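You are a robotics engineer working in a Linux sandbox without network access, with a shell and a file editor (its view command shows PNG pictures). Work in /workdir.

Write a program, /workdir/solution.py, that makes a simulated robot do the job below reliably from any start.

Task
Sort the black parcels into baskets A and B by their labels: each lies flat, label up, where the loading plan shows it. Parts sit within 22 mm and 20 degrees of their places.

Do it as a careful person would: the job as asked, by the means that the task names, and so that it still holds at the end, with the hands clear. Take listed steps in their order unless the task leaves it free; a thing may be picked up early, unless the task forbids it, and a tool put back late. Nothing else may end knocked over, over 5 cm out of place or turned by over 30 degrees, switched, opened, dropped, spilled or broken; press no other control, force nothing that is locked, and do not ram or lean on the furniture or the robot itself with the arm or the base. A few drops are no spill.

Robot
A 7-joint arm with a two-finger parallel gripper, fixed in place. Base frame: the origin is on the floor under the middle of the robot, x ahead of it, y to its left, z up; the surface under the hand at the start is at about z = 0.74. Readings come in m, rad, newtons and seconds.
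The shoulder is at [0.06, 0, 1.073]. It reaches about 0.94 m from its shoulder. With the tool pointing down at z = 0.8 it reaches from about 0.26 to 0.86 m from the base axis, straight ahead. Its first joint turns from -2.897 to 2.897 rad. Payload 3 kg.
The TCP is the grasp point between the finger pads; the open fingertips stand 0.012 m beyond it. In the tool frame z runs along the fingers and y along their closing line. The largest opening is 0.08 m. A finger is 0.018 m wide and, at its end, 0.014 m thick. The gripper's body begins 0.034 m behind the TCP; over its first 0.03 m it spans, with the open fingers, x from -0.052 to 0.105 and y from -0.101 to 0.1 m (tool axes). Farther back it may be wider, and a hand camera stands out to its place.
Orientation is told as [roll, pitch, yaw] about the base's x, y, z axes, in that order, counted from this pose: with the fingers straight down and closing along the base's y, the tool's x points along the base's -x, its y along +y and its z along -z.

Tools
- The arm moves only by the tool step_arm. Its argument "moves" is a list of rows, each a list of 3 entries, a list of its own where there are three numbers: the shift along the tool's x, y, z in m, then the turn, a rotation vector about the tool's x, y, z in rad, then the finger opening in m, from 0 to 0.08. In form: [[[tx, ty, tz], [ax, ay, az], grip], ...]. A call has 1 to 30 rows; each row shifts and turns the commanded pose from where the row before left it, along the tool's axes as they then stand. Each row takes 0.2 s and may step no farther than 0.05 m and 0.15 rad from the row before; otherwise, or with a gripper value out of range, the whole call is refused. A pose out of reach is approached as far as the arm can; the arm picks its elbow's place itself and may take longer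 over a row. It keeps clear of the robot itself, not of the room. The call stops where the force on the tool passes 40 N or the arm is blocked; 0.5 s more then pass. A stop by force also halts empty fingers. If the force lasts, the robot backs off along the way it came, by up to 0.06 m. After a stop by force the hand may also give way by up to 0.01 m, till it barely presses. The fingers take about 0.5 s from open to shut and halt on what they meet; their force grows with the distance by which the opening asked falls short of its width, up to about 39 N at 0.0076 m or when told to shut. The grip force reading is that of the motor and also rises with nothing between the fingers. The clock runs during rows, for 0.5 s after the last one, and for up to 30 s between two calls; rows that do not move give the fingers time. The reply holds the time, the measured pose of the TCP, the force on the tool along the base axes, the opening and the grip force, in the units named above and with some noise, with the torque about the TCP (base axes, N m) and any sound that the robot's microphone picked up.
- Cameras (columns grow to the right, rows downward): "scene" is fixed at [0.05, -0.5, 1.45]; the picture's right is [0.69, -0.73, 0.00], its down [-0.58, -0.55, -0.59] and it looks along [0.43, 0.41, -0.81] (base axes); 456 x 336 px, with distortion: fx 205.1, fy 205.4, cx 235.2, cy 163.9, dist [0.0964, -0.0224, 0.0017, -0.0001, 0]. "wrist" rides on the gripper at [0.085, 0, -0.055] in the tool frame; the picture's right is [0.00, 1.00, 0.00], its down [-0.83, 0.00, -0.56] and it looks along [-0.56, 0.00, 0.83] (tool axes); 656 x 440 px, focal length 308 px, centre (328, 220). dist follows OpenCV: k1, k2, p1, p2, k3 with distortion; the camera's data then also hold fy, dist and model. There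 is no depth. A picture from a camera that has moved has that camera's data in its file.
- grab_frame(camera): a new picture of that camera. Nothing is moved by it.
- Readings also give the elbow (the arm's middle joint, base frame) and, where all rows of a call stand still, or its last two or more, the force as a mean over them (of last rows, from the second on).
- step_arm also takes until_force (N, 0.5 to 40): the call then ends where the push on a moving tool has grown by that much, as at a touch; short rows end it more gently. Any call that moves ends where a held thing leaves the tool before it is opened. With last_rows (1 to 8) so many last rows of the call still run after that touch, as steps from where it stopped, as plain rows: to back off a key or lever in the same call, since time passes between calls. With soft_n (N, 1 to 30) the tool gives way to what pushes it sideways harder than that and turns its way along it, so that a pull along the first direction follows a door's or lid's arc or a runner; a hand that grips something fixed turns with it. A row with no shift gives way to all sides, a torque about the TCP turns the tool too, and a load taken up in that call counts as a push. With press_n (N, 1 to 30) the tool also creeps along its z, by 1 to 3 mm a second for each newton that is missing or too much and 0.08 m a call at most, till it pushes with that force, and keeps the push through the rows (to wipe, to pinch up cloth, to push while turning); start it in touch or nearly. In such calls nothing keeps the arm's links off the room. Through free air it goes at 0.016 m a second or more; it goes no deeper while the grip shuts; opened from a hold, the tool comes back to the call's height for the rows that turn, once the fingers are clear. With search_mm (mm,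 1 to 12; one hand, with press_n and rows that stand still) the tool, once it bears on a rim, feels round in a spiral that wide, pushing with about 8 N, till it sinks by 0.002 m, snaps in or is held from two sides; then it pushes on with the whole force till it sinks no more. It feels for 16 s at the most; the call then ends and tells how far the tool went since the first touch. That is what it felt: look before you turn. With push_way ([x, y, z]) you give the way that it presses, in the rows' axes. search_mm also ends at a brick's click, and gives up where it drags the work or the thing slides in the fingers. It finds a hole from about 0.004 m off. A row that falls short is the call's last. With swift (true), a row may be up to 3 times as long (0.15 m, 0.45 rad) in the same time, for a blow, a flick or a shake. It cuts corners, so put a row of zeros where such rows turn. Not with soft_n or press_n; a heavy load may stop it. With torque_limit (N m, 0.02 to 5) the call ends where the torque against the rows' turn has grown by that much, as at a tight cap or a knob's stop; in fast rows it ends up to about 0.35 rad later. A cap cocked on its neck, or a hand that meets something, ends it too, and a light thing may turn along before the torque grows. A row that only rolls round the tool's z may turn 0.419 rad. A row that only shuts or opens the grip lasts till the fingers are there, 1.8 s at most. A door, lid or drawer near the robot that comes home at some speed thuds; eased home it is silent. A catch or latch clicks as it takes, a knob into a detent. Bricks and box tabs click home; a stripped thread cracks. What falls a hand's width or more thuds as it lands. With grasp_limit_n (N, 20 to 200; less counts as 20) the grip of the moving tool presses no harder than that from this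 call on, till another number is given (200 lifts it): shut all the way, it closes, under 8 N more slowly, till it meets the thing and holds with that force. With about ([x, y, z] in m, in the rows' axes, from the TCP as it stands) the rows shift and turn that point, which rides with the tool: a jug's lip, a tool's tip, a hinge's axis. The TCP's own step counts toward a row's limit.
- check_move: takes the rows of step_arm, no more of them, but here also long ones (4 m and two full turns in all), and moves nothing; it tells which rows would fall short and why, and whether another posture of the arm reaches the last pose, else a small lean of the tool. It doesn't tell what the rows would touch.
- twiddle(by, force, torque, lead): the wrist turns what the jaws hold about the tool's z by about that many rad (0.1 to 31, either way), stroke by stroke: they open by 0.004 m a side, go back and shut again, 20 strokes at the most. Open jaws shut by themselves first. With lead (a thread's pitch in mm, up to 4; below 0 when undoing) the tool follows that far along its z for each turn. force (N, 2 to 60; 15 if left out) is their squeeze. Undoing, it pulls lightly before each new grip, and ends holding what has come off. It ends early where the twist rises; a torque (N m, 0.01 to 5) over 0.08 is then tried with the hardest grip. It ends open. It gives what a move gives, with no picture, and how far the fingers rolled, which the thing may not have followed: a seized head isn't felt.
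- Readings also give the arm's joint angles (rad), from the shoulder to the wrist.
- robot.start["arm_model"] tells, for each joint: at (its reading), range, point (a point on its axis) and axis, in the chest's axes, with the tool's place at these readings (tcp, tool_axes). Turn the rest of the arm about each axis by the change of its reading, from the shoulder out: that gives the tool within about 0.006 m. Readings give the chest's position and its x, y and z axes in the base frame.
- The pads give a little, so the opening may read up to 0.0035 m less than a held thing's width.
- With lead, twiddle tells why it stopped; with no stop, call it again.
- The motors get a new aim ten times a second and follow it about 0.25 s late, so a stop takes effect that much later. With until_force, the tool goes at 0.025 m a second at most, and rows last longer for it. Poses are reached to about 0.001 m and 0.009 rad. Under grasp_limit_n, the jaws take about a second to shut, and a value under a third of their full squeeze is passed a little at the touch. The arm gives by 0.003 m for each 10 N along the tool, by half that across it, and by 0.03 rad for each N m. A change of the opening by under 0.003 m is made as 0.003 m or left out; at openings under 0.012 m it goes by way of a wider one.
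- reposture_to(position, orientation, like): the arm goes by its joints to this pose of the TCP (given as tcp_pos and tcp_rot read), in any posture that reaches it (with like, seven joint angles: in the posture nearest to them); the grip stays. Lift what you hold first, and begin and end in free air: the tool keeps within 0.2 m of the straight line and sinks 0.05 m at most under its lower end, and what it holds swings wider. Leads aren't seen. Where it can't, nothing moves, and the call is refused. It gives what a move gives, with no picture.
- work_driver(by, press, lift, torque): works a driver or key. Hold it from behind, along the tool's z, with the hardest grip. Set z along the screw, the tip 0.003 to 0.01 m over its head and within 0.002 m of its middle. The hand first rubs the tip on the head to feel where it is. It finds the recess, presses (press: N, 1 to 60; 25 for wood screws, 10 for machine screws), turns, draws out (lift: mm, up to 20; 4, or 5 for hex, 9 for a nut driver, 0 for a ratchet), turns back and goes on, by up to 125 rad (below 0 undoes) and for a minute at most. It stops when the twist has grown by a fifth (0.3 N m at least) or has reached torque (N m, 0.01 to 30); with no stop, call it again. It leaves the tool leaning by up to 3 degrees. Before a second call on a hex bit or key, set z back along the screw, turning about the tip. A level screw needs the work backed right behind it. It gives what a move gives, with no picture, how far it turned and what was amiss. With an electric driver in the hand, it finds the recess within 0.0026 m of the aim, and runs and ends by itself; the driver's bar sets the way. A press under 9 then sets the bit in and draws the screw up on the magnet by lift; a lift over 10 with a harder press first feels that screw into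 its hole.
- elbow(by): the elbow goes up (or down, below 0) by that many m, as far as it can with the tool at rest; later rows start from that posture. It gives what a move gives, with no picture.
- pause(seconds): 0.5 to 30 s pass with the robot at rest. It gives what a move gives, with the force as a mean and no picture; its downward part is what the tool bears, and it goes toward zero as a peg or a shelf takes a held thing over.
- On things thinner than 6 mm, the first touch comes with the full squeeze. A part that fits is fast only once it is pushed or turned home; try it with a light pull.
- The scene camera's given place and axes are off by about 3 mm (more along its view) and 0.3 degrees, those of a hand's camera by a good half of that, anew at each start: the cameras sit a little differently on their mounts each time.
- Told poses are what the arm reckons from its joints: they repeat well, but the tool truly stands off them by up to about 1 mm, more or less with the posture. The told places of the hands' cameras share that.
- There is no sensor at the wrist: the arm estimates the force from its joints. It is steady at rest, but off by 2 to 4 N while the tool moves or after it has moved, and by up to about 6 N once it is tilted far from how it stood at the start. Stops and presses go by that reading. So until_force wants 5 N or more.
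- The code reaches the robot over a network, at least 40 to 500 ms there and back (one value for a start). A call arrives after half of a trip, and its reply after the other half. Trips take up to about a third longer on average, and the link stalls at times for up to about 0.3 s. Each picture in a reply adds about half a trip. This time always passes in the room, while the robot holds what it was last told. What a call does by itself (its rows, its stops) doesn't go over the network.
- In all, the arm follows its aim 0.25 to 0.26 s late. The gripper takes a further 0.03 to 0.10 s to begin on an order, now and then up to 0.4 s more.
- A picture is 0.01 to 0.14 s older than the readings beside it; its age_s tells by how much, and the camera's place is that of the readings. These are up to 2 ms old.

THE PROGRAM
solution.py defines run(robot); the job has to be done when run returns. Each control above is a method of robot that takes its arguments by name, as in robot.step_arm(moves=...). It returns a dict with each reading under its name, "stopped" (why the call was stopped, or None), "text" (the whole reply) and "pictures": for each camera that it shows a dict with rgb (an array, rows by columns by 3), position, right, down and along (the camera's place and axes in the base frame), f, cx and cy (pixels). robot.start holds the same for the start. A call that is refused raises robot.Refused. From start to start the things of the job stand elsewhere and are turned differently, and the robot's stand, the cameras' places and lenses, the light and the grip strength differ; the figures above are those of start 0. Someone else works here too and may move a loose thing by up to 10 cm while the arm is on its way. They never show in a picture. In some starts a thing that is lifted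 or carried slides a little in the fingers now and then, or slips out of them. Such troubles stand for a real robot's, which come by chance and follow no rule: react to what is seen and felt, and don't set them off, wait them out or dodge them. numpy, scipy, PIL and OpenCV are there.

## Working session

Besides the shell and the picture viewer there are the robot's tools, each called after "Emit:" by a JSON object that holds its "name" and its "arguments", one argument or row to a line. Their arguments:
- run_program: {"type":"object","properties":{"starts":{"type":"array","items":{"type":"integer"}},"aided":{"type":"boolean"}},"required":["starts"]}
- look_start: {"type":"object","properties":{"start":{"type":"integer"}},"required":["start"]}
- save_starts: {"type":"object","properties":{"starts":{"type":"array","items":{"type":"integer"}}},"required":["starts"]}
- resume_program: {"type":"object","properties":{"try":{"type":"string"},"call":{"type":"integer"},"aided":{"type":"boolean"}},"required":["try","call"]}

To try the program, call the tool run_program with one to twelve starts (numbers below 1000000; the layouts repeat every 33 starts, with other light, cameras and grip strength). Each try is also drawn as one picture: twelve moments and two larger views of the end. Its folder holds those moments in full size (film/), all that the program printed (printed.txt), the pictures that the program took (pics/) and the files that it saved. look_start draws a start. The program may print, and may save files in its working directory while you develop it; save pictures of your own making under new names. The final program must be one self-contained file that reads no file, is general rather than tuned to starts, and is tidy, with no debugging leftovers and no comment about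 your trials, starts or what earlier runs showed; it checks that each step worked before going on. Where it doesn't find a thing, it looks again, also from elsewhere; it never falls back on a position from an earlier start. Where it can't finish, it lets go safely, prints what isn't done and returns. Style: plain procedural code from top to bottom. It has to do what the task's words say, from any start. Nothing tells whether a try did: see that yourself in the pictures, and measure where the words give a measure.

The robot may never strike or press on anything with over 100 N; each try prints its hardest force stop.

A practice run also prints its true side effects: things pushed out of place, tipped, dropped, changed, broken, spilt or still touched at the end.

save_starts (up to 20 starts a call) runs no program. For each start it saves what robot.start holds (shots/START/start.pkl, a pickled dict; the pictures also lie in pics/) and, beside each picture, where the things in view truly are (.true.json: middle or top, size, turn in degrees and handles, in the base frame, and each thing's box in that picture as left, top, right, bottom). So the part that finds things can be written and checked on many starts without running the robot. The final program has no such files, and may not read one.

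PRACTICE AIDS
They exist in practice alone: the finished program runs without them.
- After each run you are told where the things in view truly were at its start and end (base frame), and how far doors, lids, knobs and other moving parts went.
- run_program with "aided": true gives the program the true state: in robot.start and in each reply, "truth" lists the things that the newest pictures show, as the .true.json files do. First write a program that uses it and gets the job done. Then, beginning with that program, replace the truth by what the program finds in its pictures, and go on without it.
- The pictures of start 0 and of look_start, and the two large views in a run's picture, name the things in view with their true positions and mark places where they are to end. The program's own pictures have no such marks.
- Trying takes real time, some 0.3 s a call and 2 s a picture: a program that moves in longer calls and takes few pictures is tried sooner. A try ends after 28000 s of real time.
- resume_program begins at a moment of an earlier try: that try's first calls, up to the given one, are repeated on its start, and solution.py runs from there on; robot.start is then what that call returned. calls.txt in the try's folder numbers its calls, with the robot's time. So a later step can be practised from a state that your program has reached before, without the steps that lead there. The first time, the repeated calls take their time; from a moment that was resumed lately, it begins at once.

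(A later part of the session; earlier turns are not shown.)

```bash
cd /workdir && cat src/50_baskets.py src/55_plan.py
```

```text
# ---------------------------------------------------------------- the baskets

def from_basket(job, points):
    """Base frame points for points given as u, v and height."""
    return np.asarray(points) @ turned(job.basket[2]).T + at_height(job.basket, 0)


def to_basket(job, points):
    return (np.asarray(points) - at_height(job.basket, 0)) @ turned(job.basket[2])


def basket_ring(job, side, half, z, step=0.006):
    outline = rounded_outline(half, BASKET_CORNER, step)[0] + [side * BASKET_PITCH / 2, 0]
    return from_basket(job, at_height(outline, z))


def in_basket(job, point):
    return bool((np.abs(to_basket(job, point)[:2]) < RIM_HALF + [BASKET_PITCH / 2, 0]).all())


def ground_at(job, point):
    return BASKET_FLOOR if in_basket(job, point) else TABLE


def basket_green(view):
    return np.uint8(view.hue > 0.26)


def draw_rim():
    """Points and outward normals of the rims' outer edge, less the handles and where the baskets meet."""
    points, normals = rounded_outline(RIM_HALF, BASKET_CORNER, 0.005)
    keep = (normals[:, 0] > -0.5) & (np.abs(points[:, 0]) > 0.058)
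    points, normals = points[keep] + [BASKET_PITCH / 2, 0], normals[keep]
    return at_height(np.vstack([points, -points]), RIM_EDGE), at_height(np.vstack([normals, -normals]), 0)


RIM, RIM_NORMALS = draw_rim()


def rim_pixels(view, basket, points):
    return project(view, points @ turned(basket[2]).T + at_height(basket, 0))


def rim_edges(view, basket, reach):
    """The rim points found near where they should show, with their pixels and normals, and how many should."""
    pixels = rim_pixels(view, basket, RIM)
    normals = unit(rim_pixels(view, basket, RIM + 0.001 * np.cross(UP, RIM_NORMALS)) - pixels)[:, ::-1] * [-1, 1]
    camera = (view.position - at_height(basket, 0)) @ turned(basket[2])
    shown = ((RIM - camera) * RIM_NORMALS).sum(1) > 0
    for offset in (-6, 0, 6):
        shown &= sample(view.blocked, pixels + offset * normals, 1) == 0
    shift, inside, outside = falling_edges(view.green, pixels, normals, reach)
    found = shown & (inside > 0.22 * sample(view.bright, pixels - 3 * normals)) & (outside < 0.6 * inside)
    return RIM[found], (pixels + shift[:, None] * normals)[found], normals[found], shown.sum()


def fit_rim(views, basket, reaches, calibrate=False):
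    """Fits the baskets' x, y and yaw to the views. Also gives the camera's fix and the share of rim that agrees."""
    def fix_of(guess):
        return guess[3:] if calibrate else np.zeros(6)

    def misses(guess):
        return [((rim_pixels(corrected(view, fix_of(guess)), guess, points) - pixels) * normals).sum(1)
                for view, (points, pixels, normals, _) in zip(views, edges)]

    start = np.r_[basket, np.zeros(6 * calibrate)]
    spread = np.array([0.02, 0.02, 5, *[0.0015] * 3, *[0.003] * 3])[:len(start)]
    guess = start
    for reach in reaches:
        edges = [rim_edges(corrected(view, fix_of(guess)), guess, reach) for view in views]
        guess = least_squares(lambda x: np.concatenate([*misses(x), 2 * (x - start) / spread]), guess,
                              x_scale=spread, loss="soft_l1", f_scale=reach / 3).x
    agreeing = np.sum(np.abs(np.concatenate(misses(guess))) < 2.0)
    return guess[:3], fix_of(guess), agreeing / max(sum(shown for *_, shown in edges), 20)


def outline_baskets(view):
    """The baskets' rough x, y and yaw from the green in a view, and whether all of them was seen."""
    green = cv2.morphologyEx(basket_green(view), cv2.MORPH_CLOSE, np.ones((3, 3)))
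    outlines = [outline for outline in outlines_of(green, 5) if cv2.contourArea(outline) > 3000]
    if not outlines:
        return None, False
    points = on_level(view, np.vstack(outlines), RIM_EDGE)
    middle, size, yaw = cv2.minAreaRect(np.float32(points[:, :2]))
    right = heading(middle) - 90
    basket = np.r_[middle, right + wrap(yaw + 90 * (size[1] > size[0]) - right, 180)]
    return basket, bool(np.abs(np.sort(size) / 2 - [RIM_HALF[1], RIM_HALF[0] + BASKET_PITCH / 2]).max() < 0.015)


def tag_score(job, view, side):
    """How much more the tag on a basket's far wall looks like an A than like a B."""
    corners = [[-0.08, MOUTH_HALF[1], BASKET_TOP], [0.08, MOUTH_HALF[1], BASKET_TOP],
               [0.08, FLOOR_HALF[1], BASKET_FLOOR], [-0.08, FLOOR_HALF[1], BASKET_FLOOR]]
    quad = project(view, from_basket(job, np.array(corners) + [side * BASKET_PITCH / 2, 0, 0]))
    tags = outlines_of(straightened(basket_green(view) | view.blocked, quad, 200, 108) == 0, 11)
    if not tags:
        return 0.0
    x, y, width, height = cv2.boundingRect(tags[0])
    paper = straightened(view.grey, quad, 200, 108)[y:y + height, x:x + width]
    scores = likeness(ink_of(paper[2:-2, width // 6:-width // 6]))
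    return scores["A"] - scores["B"]


# ---------------------------------------------------------------- the plan

def label_axes(corners):
    """A label's reading direction, its upward direction and its normal as columns, and its size."""
    along = (corners[1] + corners[2] - corners[0] - corners[3]) / 2
    across = (corners[0] + corners[1] - corners[2] - corners[3]) / 2
    normal = unit(np.cross(along, across))
    axes = np.column_stack([unit(along), np.cross(normal, unit(along)), normal])
    return axes, np.linalg.norm([along, across], axis=1)


def pale_green(view):
    return np.uint8((view.hue > 0.07) & (view.hue < 0.21) & (view.bright > 0.6 * np.median(view.bright)))


def locate_board(views):
    """A point of the plan amid its cells and the axes of its board, from two views, or None."""
    labels = []
    for view in views:
        view.hidden = np.ones_like(view.hidden)
        for outline in outlines_of(pale_green(view), 3)[:2]:
            cv2.fillConvexPoly(view.hidden, cv2.convexHull(outline), 0)
        view.hidden |= view.blocked
        labels.append(find_labels(view, ALL_CODES))
    cells = [triangulate(views, [labels[0][code], labels[1][code]]) for code in labels[0] if code in labels[1]]
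    points = np.array([corners for corners, miss in cells if miss < 0.003]).reshape(-1, 3)
    if len(points) < 16:
        return None
    normal = np.linalg.svd(points - points.mean(0))[2][2]
    normal *= np.sign(normal[2])
    right = unit(np.cross(UP, normal))
    return points.mean(0), np.column_stack([right, np.cross(normal, right), normal])


def read_cell(grey, outline):
    """The code in one cell of the straightened plan, or None."""
    inner = cv2.erode(cv2.fillConvexPoly(np.zeros(grey.shape, np.uint8), outline, 1), np.ones((5, 5))) > 0
    papers = outlines_of(inner & (grey > 0.7 * np.percentile(grey[inner], 90)), 1)
    x, y, width, height = cv2.boundingRect(papers[0])
    scores = score_codes(grey, np.array([[0, 0], [1, 0], [1, 1], [0, 1]]) * [width, height] + [x, y], ALL_CODES)
    second, best = np.sort(scores)[-2:]
    return ALL_CODES[scores.argmax()] if best > max(0.75, second + 0.02) else None


def read_board(view, origin, axes):
    """The places that the plan shows, by code, and the board's corners. None unless the view shows it whole."""
    dot, canvas = 0.0007, np.array([1000, 700])
    frame = np.array([[-1, 1], [1, 1], [1, -1], [-1, -1]]) * canvas * dot / 2
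    quad = project(view, origin + frame @ axes[:, :2].T)
    grey, green, pale, shown = (straightened(image, quad, *canvas)
                                for image in (view.grey, view.green, pale_green(view), 1 - view.blocked))
    panels = sorted((np.array(cv2.boundingRect(outline)) for outline in outlines_of(pale, 5)[:2]), key=lambda r: r[0])
    if len(panels) < 2 or np.abs(panels[0][1:] - panels[1][1:]).max() * dot > 0.005:
        return None
    scale = BASKET_PITCH / (panels[1][0] - panels[0][0])
    places = {}
    for side, (x, y, width, height) in zip((-1, 1), panels):
        panel = np.s_[y:y + height, x:x + width]
        if shown[panel].mean() < 0.97 or abs(height / width / (FLOOR_HALF[1] / FLOOR_HALF[0]) - 1) > 0.1:
            return None
        for outline in outlines_of(green[panel] < 0.5 * np.median(green[panel]), 15):
            middle, size, _ = cv2.minAreaRect(outline)
            spot = (np.array(middle) + 0.5 - [width / 2, height / 2]) * [scale, -scale]
            if min(size) * scale > 0.025 and (np.abs(spot) < FLOOR_HALF - 0.01).all():
                size = np.sort(size)[::-1] * np.sqrt(cv2.contourArea(outline) / np.prod(size)) * scale
                places[read_cell(grey[panel], outline) or len(places)] = Record(
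                    side=side, spot=spot, size=np.r_[size + 0.002, USUAL_HEIGHT], label=None, sightings=[],
                    measures=np.zeros((0, 4)))
    if not places or not set(places) <= set(ALL_CODES):
        return None
    left, top = (panels[0][:2] - canvas / 2) * [dot, -dot] + [-0.02, 0.06]
    right = (panels[1][0] + panels[1][2] - canvas[0] / 2) * dot + 0.02
    return places, origin + box_corners([left, (TABLE - origin[2]) / axes[2, 1]], [right, top]) @ axes[:, :2].T
```

```bash
cd /workdir && cat src/60_parcels.py src/65_room.py
```

```text
# ---------------------------------------------------------------- seeing parcels
# A parcel's axes are its length, its width and the way its label faces. Its code is
# None until the label has been read.

def corners_of(parcel, margin=0.0):
    return parcel.centre + box_corners(-parcel.size / 2 - margin, parcel.size / 2 + margin) @ parcel.axes.T


def half_height(parcel):
    return np.abs(parcel.axes[2]) @ parcel.size / 2


def label_up(parcel):
    return parcel.axes[2, 2] > 0.7


def lies_on_ground(job, parcel):
    foot = parcel.centre[2] - half_height(parcel)
    return np.abs(parcel.axes[2]).max() > 0.999 and abs(foot - ground_at(job, parcel.centre)) < 0.002


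def forget(job, parcels):
    job.parcels = [parcel for parcel in job.parcels if not any(parcel is other for other in parcels)]


def hide_fixtures(job, view):
    """Marks where the board and the hand hide everything, and where the baskets' walls may."""
    view.hidden = view.blocked | silhouette(view, job.board)
    walls, mouths = np.zeros_like(view.hidden), np.zeros_like(view.hidden)
    for side in (-1, 1):
        rings = [basket_ring(job, side, RIM_HALF + 0.003, z) for z in (RIM_EDGE - 0.005, BASKET_TOP)]
        walls |= silhouette(view, np.vstack([*rings, basket_ring(job, side, FLOOR_HALF + 0.005, TABLE)]))
        mouths |= silhouette(view, basket_ring(job, side, MOUTH_HALF, BASKET_TOP))
    view.walls = walls & ~mouths


def shows(view, points):
    return not sample(view.hidden | view.walls, project(view, points), 1).any()


def fit_label(view, quad, size, centre, axes):
    """The centre and axes of a label of known size, from one view and a first guess, and the misfit."""
    outline = np.array([[-1, 1], [1, 1], [1, -1], [-1, -1]]) * size / 2
    noise = 0.3 + 0.008 * np.linalg.norm(quad[2] - quad[0])

    def pose_of(change):
        return centre + change[:3], Rotation.from_rotvec(change[3:]).as_matrix() @ axes

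    def misses(change):
        middle, frame = pose_of(change)
        return np.r_[(project(view, middle + outline @ frame[:, :2].T) - quad).ravel() / noise, change[3:] / 0.15]

    fit = least_squares(misses, np.zeros(6), x_scale=[0.003] * 3 + [0.1] * 3)
    return *pose_of(fit.x), np.linalg.norm(fit.fun[:8])


def measure_label(job, place, view, quad):
    """Learns a label's size and its parcel's height from all pairs of sightings, by how much they differ."""
    for earlier, seen in place.sightings:
        corners, miss = triangulate([earlier, view], [seen, quad])
        axes, size = label_axes(corners)
        middle = corners.mean(0)
        parallax = np.linalg.norm(np.cross(unit(earlier.position - middle), unit(view.position - middle)))
        precision = parallax / np.linalg.norm([earlier.position - middle, view.position - middle])
        height = middle[2] + 0.001 - ground_at(job, middle)
        if miss < 0.0015 and parallax > 0.2 and 0.017 < height < place.size[1] and axes[2, 2] > 0.98:
            place.measures = np.vstack([place.measures, [*size, height, precision ** 2]])
            usual = np.quantile(place.measures, 0.5, axis=0, weights=place.measures[:, 3], method="inverted_cdf")
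            place.label, place.size[2] = usual[:2], usual[2]
    place.sightings = [*place.sightings[-3:], (view, quad)]


def note_label(job, view, code, quad):
    """Takes a parcel's place over from its label, unless that may be partly covered or does not fit."""
    place = job.places[code]
    corners = on_level(view, quad, TABLE + place.size[2])
    axes, size = label_axes(corners)
    skew = np.linalg.norm(corners[0] + corners[2] - corners[1] - corners[3])
    flat = skew < 0.004 and np.all((size < place.size[:2]) & (size > place.size[:2] / 2))
    points, normals = edge_of(quad)
    open_to_view = not sample(view.walls, points + 2 * normals).any()
    if place.label is None and not (flat and open_to_view):
        return
    if open_to_view:
        measure_label(job, place, view, quad)
    place.label = size if place.label is None else place.label
    middle, axes, misfit = fit_label(view, quad, place.label, corners.mean(0), axes)
    top = ground_at(job, middle) + place.size[2] - 0.001
    slack = 0.005 + 0.03 * np.linalg.norm(middle - view.position)
    if axes[2, 2] > 0.96 and middle[2] < top + slack:
        corners = on_level(view, quad, top)
        middle, axes = corners.mean(0), label_axes(corners)[0]
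    parcel = Record(code=code, centre=middle - axes[:, 2] * (place.size[2] / 2 - 0.001), axes=axes,
                    size=place.size.copy(), view=view)
    sunk = parcel.centre[2] - half_height(parcel) < ground_at(job, middle) - slack
    if misfit < 3 and label_up(parcel) and not sunk and (open_to_view or middle[2] > BASKET_TOP):
        forget(job, [other for other in job.parcels if other.code == code
                     or np.linalg.norm(other.centre - parcel.centre) < (0.017 if other.code else 0.027)])
        job.parcels.append(parcel)


def dark_mask(view):
    return (view.bright < 0.56 * np.median(view.bright[view.hue < 0.07])) & (view.hue < 0.15)


def note_view(job, view):
    """Updates the parcels whose labels show and forgets those whose places are seen to be empty."""
    hide_fixtures(job, view)
    for code, quad in find_labels(view, list(job.places)).items():
        note_label(job, view, code, quad)
    dark = dark_mask(view)
    for parcel in list(job.parcels):
        corners = corners_of(parcel)
        if parcel.view is not view and shows(view, corners) and dark[silhouette(view, corners) > 0].mean() < 0.1:
            forget(job, [parcel])


def label_corners(parcel, size):
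    corners = np.array([[-1, 1, 1], [1, 1, 1], [1, -1, 1], [-1, -1, 1]]) * np.r_[size, parcel.size[2]] / 2
    return parcel.centre + corners @ parcel.axes.T


def evidence(job, view, ignored=None):
    """Per pixel 1 where an unknown parcel shows, -1 where none does, 0 if unsure. Also marks larger dark things."""
    bodies, labels, hulls, large = np.zeros((4, *view.grey.shape), np.uint8)
    for parcel in job.parcels:
        if parcel is not ignored:
            bodies |= silhouette(view, corners_of(parcel, 0.003))
        if parcel is not ignored and parcel.code:
            labels |= silhouette(view, label_corners(parcel, job.places[parcel.code].label - 0.005))
    told = (labels > 0) | (bodies == 0)
    dark = np.uint8(dark_mask(view) & told & (view.hidden == 0))
    dark = cv2.morphologyEx(dark, cv2.MORPH_OPEN, np.ones((5, 5))) | (dark & (1 - labels))
    for outline in outlines_of(cv2.morphologyEx(dark, cv2.MORPH_CLOSE, np.ones((3, 3))), 4):
        hull = cv2.convexHull(outline)
        sides = cv2.minAreaRect(np.float32(on_level(view, hull[:, 0], TABLE + USUAL_HEIGHT / 2)[:, :2]))[1]
        cv2.fillConvexPoly(large if min(sides) > 0.09 or max(sides) > 0.17 else hulls, hull, 1)
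    signs = np.select([large > 0, dark & hulls > 0, ~told | (view.hidden | view.walls > 0), hulls > labels], [0, 1, 0, -0.2], -1)
    return np.float32(signs), large


def cropped(view, signs, point):
    """The view of the evidence round a point, with the size of its pixels there and how much of the spot it shows."""
    spot = project(view, point + grid(*[[-0.02, 0, 0.02]] * 3))
    pixels = project(view, point + box_corners([-0.075] * 3, [0.075] * 3))
    (left, top), (right, bottom) = np.int32(np.clip([pixels.min(0), pixels.max(0)], 0, np.array(signs.shape[::-1]) - 1))
    return changed(view, centre=view.centre - [left, top], signs=signs[top:bottom + 1, left:right + 1].copy(),
                   dot=(point - view.position) @ view.axes[2] / view.focus[0], shown=1 - sample(view.hidden, spot, 1).mean())


def agreement(view, parcel):
    """The evidence for a parcel within its outline, less its label, in square metres."""
    mask = np.zeros(view.signs.shape, np.uint8)
    points = np.vstack([corners_of(parcel, -0.0012), label_corners(parcel, 0.66 * parcel.size[:2])])
    pixels = np.int32(16 * project(view, points))
    cv2.fillConvexPoly(mask, cv2.convexHull(pixels[:8]), 1, shift=4)
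    if (view.position - points[8]) @ parcel.axes[:, 2] > 0:
        cv2.fillConvexPoly(mask, pixels[8:], 0, shift=4)
    return cv2.mean(view.signs, mask)[0] * cv2.countNonZero(mask) * view.dot ** 2


def fit_parcel(job, views, guesses, upright, ignored=None):
    """The parcel that agrees best with the evidence, found by varying the guesses, and its merit."""
    def merit(parcel):
        foot = parcel.centre[2] - half_height(parcel) - ground
        overlap = (parcel.size / 2 - np.abs((points - parcel.centre) @ parcel.axes)).min(1).max(initial=-foot)
        return (sum(agreement(view, parcel) for view in views) / shown / FACE_AREA - 20 * max(abs(overlap) - 0.003, 0)
                - 1.5 * (parcel.centre[2] - ground) - 8 * np.abs(sizes - parcel.size).sum(1).min())

    def varied(parcel):
        change = chance.normal(size=(3, 3)) * (chance.random((3, 3)) < 0.5) * np.exp(-3 * chance.random())
        turn = Rotation.from_rotvec(0.4 * change[0] * (UP if upright else 1)).as_matrix()
        parcel = changed(parcel, axes=turn @ parcel.axes, centre=parcel.centre + 0.012 * change[1],
                         size=parcel.size + 0.003 * change[2])
        parcel.centre[2] = ground + half_height(parcel) if upright else parcel.centre[2]
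        return merit(parcel), parcel

    middle, chance = guesses[0].centre, np.random.default_rng(0)
    ground, points = ground_at(job, middle), nearby(obstacles(job, ignored), middle, 0.075)
    sizes = np.array([job.places[code].size for code in unread_codes(job)] or [guesses[0].size])
    shown = max(sum(view.shown for view in views), min(len(views), 2))
    fits = [(-np.inf, guess) for guess in guesses]
    for count, tries in ((len(fits), 6), (24, 20), (10, 40), (4, 80), (1, 150)):
        fits = sorted(fits, key=lambda fit: -fit[0])[:count]
        for _ in range(tries):
            fits = [max(fit, varied(fit[1]), key=lambda fit: fit[0]) for fit in fits]
    return fits[0][::-1]


def unread_codes(job):
    return [code for code in job.places if all(parcel.code != code for parcel in job.parcels)]


def guess_parcel(job, views, point):
    """The parcel that best explains the dark at a point, resting on one of its faces or else askew, and its merit."""
    def fit_from(attitudes, upright):
        return fit_parcel(job, views, [Record(code=None, centre=point, axes=axes, size=size, view=None)
                                       for axes in attitudes], upright)

    size = np.mean([job.places[code].size for code in unread_codes(job)], 0)
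    rests = Rotation.from_rotvec([[180, 0, 0], [90, 0, 0], [0, 90, 0], [0, 0, 0]], degrees=True).as_matrix()
    parcel, merit = fit_from([turned(yaw) @ rest for yaw, rest in product(range(0, 360, 24), rests)], True)
    askew = fit_from(Rotation.random(150, rng=0).as_matrix(), False)
    DEBUG.append([(parcel,merit),askew])  # DEV
    if label_up(parcel):
        parcel.axes = parcel.axes * [1, -1, -1]
    return (parcel, merit) if merit > askew[1] - 0.07 else askew


def in_work_area(job, points):
    u, v, _ = to_basket(job, points).T
    return (np.abs(u) < 0.6) & (v > -0.19) & (v < 0.4) & (level_distance(points, job.shoulder) < 0.98)


def note_dark_parcels(job, views):
    """Adds the parcels that show no label, from their outlines in two or more views."""
    cells = grid(np.arange(-1, 1.1, 0.008), np.arange(-1, 1, 0.008), TABLE + np.array([0.015, 0.04, 0.07, 0.1]))
    cells = cells[in_work_area(job, cells)]
    while unread_codes(job):
        maps = [evidence(job, view)[0] for view in views]
        votes = sum(sample(cv2.blur(signs, (13, 13)), project(view, cells)) for view, signs in zip(views, maps))
        if votes.max() < 1.3:
            return
        near = level_distance(cells, cells[votes.argmax()]) < 0.045
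        point = np.mean(cells[near & (votes > 0.7 * votes.max())], 0)
        crops = [cropped(view, signs, point) for view, signs in zip(views, maps)]
        parcel, merit = guess_parcel(job, [crop for crop in crops if crop.shown > 0.1], point)
        print('blob',(to_basket(job,parcel.centre)*1e3).round(),parcel.axes[2].round(2),(parcel.size*1e3).round(),round(votes.max(),1),[round(float(f[1]),2) for f in DEBUG[-1]])  # DEV
        if merit > 0.15 and in_work_area(job, parcel.centre):
            job.parcels.append(parcel)
        cells = cells[~near]


def refit_dark_parcel(job, view, parcel):
    """Corrects the place and yaw of a parcel by its outline in a view. Tells whether that was found."""
    crop = cropped(view, evidence(job, view, parcel)[0], parcel.centre)
    fit, merit = fit_parcel(job, [crop], [parcel], True, parcel)
    print('refit',((fit.centre-parcel.centre)*1e3).round(1),round(np.degrees(Rotation.from_matrix(fit.axes@parcel.axes.T).magnitude()),1),((fit.size-parcel.size)*1e3).round(1),round(merit,2))  # DEV
    if merit > 0.3:
        parcel.centre, parcel.axes = at_height(fit.centre, parcel.centre[2]), fit.axes
    return merit > 0.3


def note_clutter(job, views):
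    """Keeps the hand away from dark things on the table that are too large to be parcels."""
    cells = from_basket(job, grid(np.arange(-0.75, 0.75, 0.012), np.arange(-0.2, 0.45, 0.012), [TABLE + 0.02]))
    dark, light = np.zeros((2, len(cells)), bool)
    for view in views:
        signs, large = evidence(job, view)
        dark |= sample(large, project(view, cells)) > 0
        light |= sample(np.uint8(cv2.dilate(signs, np.ones((5, 5))) == -1), project(view, cells)) > 0
    feet = cells[dark & ~light]
    job.clutter = np.vstack([job.clutter, *(at_height(feet, z) for z in np.linspace(TABLE, CLUTTER_TOP, 7))])


# ---------------------------------------------------------------- keeping clear
# Obstacles are clouds of points. The hand is a set of boxes along the tool's axes.

def parcel_points(parcel):
    return parcel.centre + box_surface(parcel.size / 2, 0.007) @ parcel.axes.T


def obstacles(job, ignored=None):
    clouds = [job.clutter, *(parcel_points(parcel) for parcel in job.parcels if parcel is not ignored)]
    for side in (-1, 1):
        for share in np.linspace(0, 1, 11):
            half = FLOOR_HALF + share * (MOUTH_HALF - FLOOR_HALF)
            clouds.append(basket_ring(job, side, half, BASKET_FLOOR + share * (BASKET_TOP - BASKET_FLOOR), 0.008))
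        clouds += [basket_ring(job, side, RIM_HALF + 0.001, z, 0.008) for z in (RIM_EDGE - 0.003, BASKET_TOP)]
    if len(job.board):
        left, right = np.linspace(*job.board[:2], 20), np.linspace(*job.board[2:], 20)
        behind = 0.04 * direction(heading(job.board[1] - job.board[0]))
        clouds.append(np.linspace(left, right, 28).reshape(-1, 3))
        for edge in (left, right, left + behind, right + behind):
            clouds.append(np.linspace(edge, at_height(edge, TABLE), 16).reshape(-1, 3))
    return np.vstack(clouds)


def hand_boxes(opening):
    """Lower and upper corners of the fingers, the hand's body, the camera and the flange."""
    boxes = [[[-0.026, -0.101, -0.05], [0.026, 0.101, -0.034]], [[-0.033, -0.101, -0.11], [0.033, 0.101, -0.05]],
             [[-0.052, -0.03, -0.11], [0.0, 0.03, -0.041]], [[0.0, -0.022, -0.11], [0.097, 0.022, -0.047]],
             [[0.09, -0.022, -0.11], [0.11, 0.022, -0.062]], [[-0.055, -0.055, -0.3], [0.055, 0.055, -0.11]]]
    for side, (low, high, thick) in product((-1, 1), FINGER_PARTS):
        inner, outer = sorted([side * opening / 2, side * (opening / 2 + thick)])
        boxes.append([[-FINGER_HALF, inner, low], [FINGER_HALF, outer, high]])
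    return np.array(boxes)


def gap_to(points, origin, axes, boxes):
    """How far the points stay outside the boxes, up to 0.03."""
    local = (points - origin) @ axes
    local = local[((local > boxes.min((0, 1)) - 0.03) & (local < boxes.max((0, 1)) + 0.03)).all(1)]
    outside = np.abs(local[:, None] - boxes.mean(1)) - (boxes[:, 1] - boxes[:, 0]) / 2
    return outside.max(2).min(initial=0.03)


def parcel_clearance(points, parcel):
    return gap_to(points, parcel.centre, parcel.axes, np.array([[-parcel.size / 2, parcel.size / 2]]))


def clearance(job, points, pose, opening):
    """How far the hand and the wrist stay from the obstacles and the table, or -1 beyond the arm's length."""
    wrist = wrist_of(job, pose)
    if np.linalg.norm(wrist - job.shoulder) > ARM_LENGTH - 0.007:
        return -1.0
    axes, boxes = tool_axes(pose), hand_boxes(opening)
    lowest = pose[2] + (boxes * axes[2]).min(1).sum(1).min()
    tall = points[points[:, 2] > BASKET_TOP + 0.01]
    return min(gap_to(points, pose[:3], axes, boxes), np.linalg.norm(tall - wrist, axis=1).min(initial=1.0) - 0.085,
               4 * (lowest - TABLE))


def nearby(points, centre, radius):
    return points[level_distance(points, centre) < radius]


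def carried(parcel, start, goal):
    """The parcel as it lies after riding with the hand from one pose to another."""
    turn = tool_axes(goal) @ tool_axes(start).T
    return changed(parcel, centre=goal[:3] + turn @ (parcel.centre - start[:3]), axes=turn @ parcel.axes)


def route(job, goal):
    """The lowest clear way to the pose, as poses to pass: up, across and down. None if there is none."""
    points, start = obstacles(job), job.pose

    def room(pose, swing=0.0):
        hand = clearance(job, points, pose, job.reading["opening"])
        if job.held is None:
            return hand
        load = carried(job.held.parcel, job.held.pose, pose)
        height = load.centre[2] - half_height(load) - TABLE if swing else 1.0
        return min(hand, parcel_clearance(points, load) - swing, height - swing)

    def clear(poses, margin, swing=0.0):
        return all(room(pose, swing) >= margin for first, last in zip(poses, poses[1:])
                   for pose in (first, *between(first, last, 0.02, 10)))

    exits = [[], [backed_off(start, STAND_OFF)]]
    detours = [[], [make_pose(from_basket(job, [0, -0.05, 0]), (start[3] + goal[3]) / 2)]]
    heights = TABLE + np.array([0, 0.07, 0.10, 0.13, 0.16, 0.21, 0.27, 0.33, 0.39])
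    for way_out, detour, z in product(exits, detours, heights):
        across = [raised(pose, max(pose[2], z)) for pose in ([start, *way_out][-1], *detour, goal)]
        if (clear(across, 0.011, 0.01) and clear([start, *way_out, across[0]], min(room(start), 0.006) - 0.004)
                and clear([across[-1], goal], max(min(room(goal), 0.006) - 0.003, -0.002))
                and arm_can_follow(job, [*way_out, *across, goal])):
            return [*way_out, *across, goal]
    return None


def follow(job, path, step=0.04):
    if not move(job, path, step):
        raise Mishap(f"a move ended early ({job.reading['stopped']})")


def travel(job, goal):
    path = route(job, goal)
    if path is None:
        raise Mishap("the hand has no clear way")
    follow(job, path)
```

```bash
cd /workdir && cat src/68_look.py src/80_act.py src/90_main.py
```

```text
# ---------------------------------------------------------------- looking about

def take_view(job):
    view = corrected(make_view(job.robot.grab_frame(camera="wrist")["pictures"]["wrist"]), job.camera_fix)
    gap = job.reading["opening"] / 2
    finger = np.vstack([box_corners([-0.012, gap - 0.002, -0.012], [0.012, gap + 0.018, 0.014]),
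                        box_corners([-0.016, gap - 0.002, -0.035], [0.016, gap + 0.034, -0.028])])
    for side in (-1, 1):
        view.blocked |= silhouette(view, job.pose[:3] + finger * [1, side, 1] @ job.axes.T)
    return view


def view_from(job, target, yaw, tilt, distance):
    """Takes a picture of the target from about this hand attitude and distance, as the arm and the room allow."""
    points = obstacles(job)
    changes = product((0, 25, -25, 50, -50, 90, -90, 135, -135, 180), range(0, 60, 7), (0, 0.05))
    for turn, lean, farther in sorted(changes, key=lambda change: abs(change[0]) + 1.2 * change[1] + 400 * change[2]):
        axes = tool_axes(make_pose(target, yaw + turn, tilt - lean))
        pose = make_pose(target - axes @ (CAMERA_ON_TOOL + (distance + farther) * SIGHT_LINE), yaw + turn, tilt - lean)
        roomy = tilt - lean > -35 and clearance(job, points, pose, WIDEST) > 0.02 and in_reach(job, pose, 0.025)
        path = route(job, pose) if roomy else None
        if path is not None:
            follow(job, path)
            return take_view(job)
    raise Mishap("there is no place to look from")


def move_baskets(job, basket):
    """Takes a new place of the baskets over, with what lies in them."""
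    for parcel in job.parcels:
        if in_basket(job, parcel.centre):
            parcel.centre = turned(basket[2]) @ to_basket(job, parcel.centre) + at_height(basket, 0)
            parcel.axes = turned(basket[2] - job.basket[2]) @ parcel.axes
    job.basket = basket


def look_down_on_baskets(job, target):
    """Looks for the baskets near the target, then to both sides. Gives a view that shows them whole."""
    for swing in (0, 35, -35, 70, -70, 105, -105):
        aim = turned(swing) @ at_height(target, RIM_EDGE)
        for _ in range(3):
            aim = at_height(np.clip(np.linalg.norm(aim[:2]), 0.42, 0.62) * direction(heading(aim)), RIM_EDGE)
            view = view_from(job, aim, heading(aim), 32, 0.38)
            basket, whole = outline_baskets(view)
            if basket is None:
                break
            basket, _, agreement = fit_rim([view], basket, (15, 6, 3))
            if whole and agreement > 0.35:
                move_baskets(job, basket)
                return view
            aim = at_height(basket, RIM_EDGE)
    raise Mishap("the baskets were not found")


def find_baskets(job):
    """Finds the baskets and which is which, and by their rim how the camera sits on its mount."""
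    scene = make_view(job.robot.grab_frame(camera="scene")["pictures"]["scene"])
    cells = grid(np.arange(-1, 1, 0.01), np.arange(-1, 1, 0.01), [RIM_EDGE])
    green = cells[sample(basket_green(scene), project(scene, cells)) > 0]
    target = np.median(green, 0) if len(green) > 100 else job.pose[:3]
    job.basket = np.r_[target[:2], heading(target) - 90]
    views = [look_down_on_baskets(job, target)]
    for u, turn, tilt, distance in ((0.1, -80, 15, 0.24), (0, 0, 30, 0.33), (-0.1, 80, 15, 0.24)):
        views.append(view_from(job, from_basket(job, [u, 0, RIM_EDGE]), job.basket[2] + 90 + turn, tilt, distance))
    job.basket, job.camera_fix, agreement = fit_rim(views, job.basket, (8, 4, 3), calibrate=True)
    if agreement < 0.6:
        raise Mishap("the baskets could not be measured")
    right, both, left = (corrected(view, job.camera_fix) for view in views[1:])
    a_on_left = sum(tag_score(job, view, side) * -side for view, side in ((left, -1), (both, -1), (both, 1), (right, 1)))
    job.sides = dict(zip("AB", (-1, 1) if a_on_left > -0.3 else (1, -1)))
    print('basket', job.basket.round(4), (job.camera_fix*1e3).round(1), round(agreement,2), 'tags', round(a_on_left,2))  # DEV


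def read_plan(job):
    ahead = job.basket[2] + 90
    target = from_basket(job, [0, 0.29, TABLE + 0.12])
    for shift in (0, 0, 0.15, -0.15, 0.3, -0.3):
        aim = target + shift * direction(job.basket[2])
        views = [view_from(job, aim, ahead + turn, -18, 0.39) for turn in (14, -14)]
        board = locate_board(views)
        if board is not None:
            target = board[0]
            for plan in filter(None, (read_board(view, *board) for view in views)):
                job.places, job.board = plan
                for code, place in job.places.items():
                    place.u, place.v = place.spot + [job.sides[code[0]] * BASKET_PITCH / 2, 0]
                return
    raise Mishap("the plan could not be read")


def look_at(job, target, yaw, tilt, distance):
    view = view_from(job, target, yaw, tilt, distance)
    note_view(job, view)
    return view


def note_all(job, views):
    """Adds the parcels without a label in sight, in place of earlier guesses that the views cover."""
    forget(job, [parcel for parcel in job.parcels
                 if parcel.code is None and sum(shows(view, parcel.centre) for view in views) > 1])
    note_dark_parcels(job, views)


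def survey_table(job):
    """Looks over the table on both sides of the baskets."""
    lookouts = ((0.4, 0.18, 15, 10), (0.38, 0.2, -15, 0), (0.4, -0.02, -25, 10), (0.4, -0.04, 25, 30))
    views = [look_at(job, from_basket(job, [side * u, v, TABLE + 0.02]), job.basket[2] + 90 - side * turn, tilt, 0.32)
             for side, (u, v, turn, tilt) in product((-1, 1), lookouts)]
    note_all(job, views)
    note_clutter(job, views)


def outline_table(job):
    """The rectangle along the baskets that holds all that stands on the table."""
    feet = [basket_ring(job, side, FLOOR_HALF, TABLE) for side in (-1, 1)]
    feet = to_basket(job, np.vstack([*feet, job.board, *(parcel.centre for parcel in job.parcels)]))
    return cv2.convexHull(np.float32(from_basket(job, box_corners(feet.min(0), feet.max(0)))[:, :2]))


def inspect(job, point, distance=0.28):
    """Takes a fresh look at what lies round a point, from three sides."""
    target = at_height(point, TABLE + 0.02)
    turns = (75, 0, -75) if job.pose[3] > heading(target) else (-75, 0, 75)
    note_all(job, [look_at(job, target, heading(target) + turn, 12, distance) for turn in turns])


def look_into_basket(job, side, yaw):
    view = view_from(job, from_basket(job, [side * BASKET_PITCH / 2, 0, BASKET_FLOOR]), yaw, 22, 0.3)
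    basket, _, agreement = fit_rim([view], job.basket, (12, 5, 3))
    if agreement > 0.6:
        move_baskets(job, basket)
    else:
        view = look_down_on_baskets(job, job.basket)
    note_view(job, view)


def search(job):
    """Looks wherever a parcel that is not accounted for may be, until all are."""
    spots = [(0.12, 0), (-0.12, 0), (-0.38, -0.05), (-0.38, 0.2), (0.38, 0.2), (0.38, -0.05), (0.55, 0.1),
             (0, 0.2), (-0.58, 0.2), (-0.58, -0.08)]
    points = from_basket(job, at_height(np.array(spots), TABLE))
    for point in sorted(points, key=lambda point: level_distance(point, job.pose[:3])):
        if len(job.parcels) < len(job.places):
            inspect(job, point)


def clear_doubts(job):
    """Looks at the places where something went wrong."""
    while job.doubts:
        point = job.doubts.pop()
        job.doubts = [other for other in job.doubts if level_distance(other, point) > 0.08]
        inspect(job, point)


# ---------------------------------------------------------------- doing a step

def close_in(job, parcel, pose):
    """Checks a parcel from close by. Gives it as seen, and the pose moved along with it."""
    lookout = backed_off(pose, 0.06)
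    in_sight = pose[4] > -1 and label_up(parcel) and clearance(job, obstacles(job), lookout, WIDEST) > 0.008
    path = route(job, lookout) if in_sight else None
    if path is not None:
        follow(job, path)
        view = take_view(job)
    else:
        view = view_from(job, parcel.centre, pose[3], 10, 0.19)
    before = changed(parcel)
    note_view(job, view)
    seen = next((other for other in job.parcels if other is parcel or (other.code and other.code == parcel.code)), None)
    if seen is None and any(other.view is view and level_distance(other.centre, before.centre) < 0.027
                            for other in job.parcels):
        raise Replan
    if seen is None or not (seen.view is view or refit_dark_parcel(job, view, seen)):
        forget(job, [parcel])
        raise Mishap("a parcel is not where it was")
    turn = Rotation.from_matrix(seen.axes @ before.axes.T).as_rotvec(degrees=True)
    if np.linalg.norm(seen.centre - before.centre) > 0.012 or np.linalg.norm(turn) > 12:
        raise Replan
    point = seen.centre + turned(turn[2]) @ (pose[:3] - before.centre)
    if lies_on_ground(job, seen) and label_up(seen) and abs(pose[2] - before.centre[2]) < half_height(before):
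        point[2] = max(point[2], pose[2])
    return seen, make_pose(point, pose[3] + turn[2], pose[4])


def pick_up(job, parcel, grip):
    parcel, pose = close_in(job, parcel, grip.pose)
    grip = next(possible(job, obstacles(job, parcel), parcel, [changed(grip, pose=pose)], 0.001), None)
    if grip is None:
        raise Replan
    set_fingers(job, grip.opening)
    travel(job, backed_off(pose, STAND_OFF))
    lose_track(job, parcel)
    if feel_towards(job, pose) > 0.004:
        raise Mishap("the fingers met something on their way to a parcel")
    set_fingers(job, 0)
    if abs(job.reading["opening"] - grip.width) > 0.007 and lies_on_ground(job, parcel) or job.reading["opening"] < 0.012:
        set_fingers(job, grip.opening)
        raise Mishap("the fingers did not close on the parcel")
    job.held = Record(parcel=parcel, pose=job.pose.copy(), width=job.reading["opening"], turn=0)


def lose_track(job, parcel):
    """Drops what is known of a parcel's place, as it is about to be moved."""
    forget(job, [parcel])
    if parcel.code:
        job.places[parcel.code].sightings = []


def check_hold(job):
    if abs(job.reading["opening"] - job.held.width) > 0.008:
        raise Mishap("the parcel is no longer held as it was")


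def put_down(job, pose, play):
    """Feels the held parcel down, lets go of it and backs off."""
    travel(job, raised(pose, pose[2] + (0.035 if not in_basket(job, pose[:3]) else 0.075)))
    check_hold(job)
    left = feel_towards(job, raised(pose, pose[2] - 0.004))
    check_hold(job)
    if left > (0.01 if in_basket(job, pose[:3]) else 0.03):
        raise Mishap("the parcel met something on its way down")
    parcel = carried(job.held.parcel, job.held.pose, job.pose)
    if np.abs(parcel.axes[2]).max() > 0.97:
        vertical = parcel.axes[:, np.abs(parcel.axes[2]).argmax()]
        parcel.axes = Rotation.align_vectors([np.sign(vertical[2]) * UP], [vertical])[0].as_matrix() @ parcel.axes
        parcel.centre[2] = ground_at(job, parcel.centre) + half_height(parcel)
    follow(job, [raised(job.pose, job.pose[2] + 0.001)])
    set_fingers(job, job.held.width + play)
    job.held = None
    job.parcels.append(parcel)
    follow(job, way_in(job.pose)[2:4], 0.015)
    return parcel


def look_again(job, parcel):
    """Sees where a parcel came to lie after it was handled."""
    set_fingers(job, WIDEST)
    if in_basket(job, parcel.centre):
        look_into_basket(job, np.sign(to_basket(job, parcel.centre)[0]), job.pose[3])
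        seen = not any(other is parcel for other in job.parcels)
    else:
        view = look_at(job, parcel.centre, job.pose[3], 25, 0.24)
        seen = not any(other is parcel for other in job.parcels) or (
            not label_up(parcel) and refit_dark_parcel(job, view, parcel))
    if not seen or len(job.parcels) < len(job.places):
        forget(job, [parcel])
        inspect(job, parcel.centre)


def carry(job, step):
    pick_up(job, step.parcel, step.grip)
    look_again(job, put_down(job, step.poses[1] + (job.held.pose - step.grip.pose) * [0, 0, 1, 0, 0], 0.016))


def check_load(job):
    """Checks over the basket that the parcel has not slid in the fingers and that the basket has not moved."""
    view, held = take_view(job), job.held
    load = carried(held.parcel, held.pose, job.pose)
    quad = find_labels(view, list(job.places)).get(load.code)
    if quad is not None:
        top = load.axes[:, 2] * (load.size[2] / 2 - 0.001)
        middle, axes, _ = fit_label(view, quad, job.places[load.code].label, load.centre + top, load.axes)
        print('in hand',((middle-load.centre-top)@load.axes*1e3).round(1),round(np.degrees(np.arcsin(axes[2,0])),1))  # DEV
        if abs(axes[2, 0]) > 0.16 or np.linalg.norm(middle - load.centre - top) > 0.004:
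            load = changed(load, centre=middle - axes[:, 2] * np.linalg.norm(top), axes=axes)
            held.parcel, held.pose = load, job.pose.copy()
    else: print('in hand: no label')  # DEV
    view.blocked |= silhouette(view, corners_of(load, 0.006))
    basket, _, agreement = fit_rim([view], job.basket, (10, 4))
    print('hover rim',((basket-job.basket)*[1e3,1e3,1]).round(1),round(agreement,2))  # DEV
    if agreement < 0.3 or level_distance(basket, job.basket) > 0.006:
        look_down_on_baskets(job, job.basket)


def stow(job, step):
    pick_up(job, step.parcel, step.grip)
    travel(job, raised(step.poses[1], BASKET_TOP + 0.05))
    check_hold(job)
    check_load(job)
    release = basket_release(job, obstacles(job), job.held.parcel, job.held)
    if release is None:
        raise Mishap("there is no room in the basket for the parcel as it is held")
    look_again(job, put_down(job, release, RELEASE_PLAY))


def drag(job, step):
    parcel, pose = close_in(job, step.parcel, step.poses[0])
    set_fingers(job, step.opening)
    travel(job, raised(pose, pose[2] + 0.02))
    lose_track(job, parcel)
    left = feel_towards(job, raised(pose, pose[2] - 0.008))
    if not job.reading["stopped"] or left > 0.016:
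        raise Mishap("the fingers did not come down on the parcel")
    start = job.pose
    shift = step.poses[1][:3] - step.poses[0][:3]
    follow(job, [raised(start, start[2] - 0.001), shifted(start, shift - 0.001 * UP)], 0.008)
    follow(job, [raised(job.pose, job.pose[2] + 0.04)])
    job.parcels.append(changed(parcel, centre=parcel.centre + shift))
    look_again(job, job.parcels[-1])


def push(job, step):
    parcel = step.parcel
    set_fingers(job, step.openings[0])
    travel(job, raised(step.poses[0], BASKET_TOP + 0.005))
    lose_track(job, parcel)
    for opening, start, end in zip(step.openings, step.poses[::2], step.poses[1::2]):
        if feel_towards(job, start) > 0.004:
            raise Mishap("the fingers met something in the basket")
        set_fingers(job, opening)
        follow(job, [end], 0.005)
    back = 0.005 * unit(start[:3] - end[:3])
    follow(job, [shifted(end, back), raised(shifted(end, back), BASKET_TOP + 0.005)], 0.02)
    place = job.places[parcel.code]
    job.parcels.append(changed(parcel, centre=from_basket(job, [place.u, place.v, parcel.centre[2]])))
    look_again(job, job.parcels[-1])


def free_hand(job):
    """Lifts the hand clear and puts what it still holds down on the table."""
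    set_fingers(job, job.opening)
    if job.held is not None and job.reading["opening"] < 0.012:
        job.held = None
    job.doubts.append(job.pose[:3])
    if job.pose[2] < BASKET_TOP:
        away = backed_off(job.pose, 0.035)
        move(job, [away, raised(away, max(away[2], BASKET_TOP + 0.03))], 0.02)
    if job.held is not None:
        job.held.width = job.reading["opening"]
        for pose in islice(table_releases(job, obstacles(job), job.held.parcel, job.held, False), 8):
            if route(job, raised(pose, pose[2] + 0.035)) is not None:
                forget(job, [put_down(job, pose, 0.016)])
                job.doubts.append(pose[:3])
                break
        else:
            raise Mishap("there is no room to put a parcel down")
    set_fingers(job, WIDEST)


# ---------------------------------------------------------------- the job

def give_up_on_one(job):
    """Stops waiting for an end row parcel, so that the others can be loaded. Tells whether there was one."""
    placed = [parcel.code for parcel in job.parcels if at_home(job, parcel)]
    missing = [code for code, place in job.places.items()
               if code not in placed + job.given_up and abs(place.v) > END_ROW]
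    job.given_up += missing[:1]
    return bool(missing)


def load_baskets(job):
    """Takes step after step until a fresh look at both baskets leaves nothing to do."""
    upset, checked, searches = False, False, 0
    for _ in range(STEPS_PER_PARCEL * len(job.places)):
        step = None
        try:
            if upset:
                free_hand(job)
                upset = False
            clear_doubts(job)
            if len(job.parcels) < len(job.places) and searches < 3:
                search(job)
                searches += len(job.parcels) < len(job.places)
            step = choose_step(job)
            dev_step(job, step)  # DEV
            if step is not None:
                checked = False
                job.history.append(step)
                step.action(job, step)
            elif not checked:
                checked = True
                job.doubts = [parcel.centre for parcel in job.parcels if not in_basket(job, parcel.centre)]
                job.doubts += [from_basket(job, [side * BASKET_PITCH / 2, 0, 0]) for side in (-1, 1)]
            elif not give_up_on_one(job):
                return
        except Replan:
            print('replan')  # DEV
            set_fingers(job, WIDEST)
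        except (Mishap, job.robot.Refused) as mishap:
            print(f"Trying again: {mishap}.")
            upset = True
            if step is not None:
                job.doubts.append(step.parcel.centre)


def run(robot):
    job = Record(robot=robot, shoulder=np.array([0.06, 0.0, robot.start["chest position"][2]]), opening=WIDEST,
                 camera_fix=np.zeros(6), board=np.zeros((0, 3)), clutter=np.zeros((0, 3)), places={}, parcels=[],
                 held=None, doubts=[], history=[], given_up=[])
    note_reading(job, robot.start)
    dev_start(job)  # DEV
    try:
        find_baskets(job)
        read_plan(job)
        survey_table(job)
        job.table = outline_table(job)
        load_baskets(job)
        free_hand(job)
        travel(job, make_pose(from_basket(job, [0, -0.05, BASKET_TOP + 0.15]), job.basket[2] + 90))
    except (Mishap, robot.Refused) as mishap:
        print(f"Stopped: {mishap}.")
    dev_end(job)  # DEV
    done = [parcel.code for parcel in job.parcels if at_home(job, parcel)]
    left = sorted(set(job.places) - set(done))
    print("All parcels are in their places." if done and not left else f"Not in place: {', '.join(left) or 'all'}.")
```

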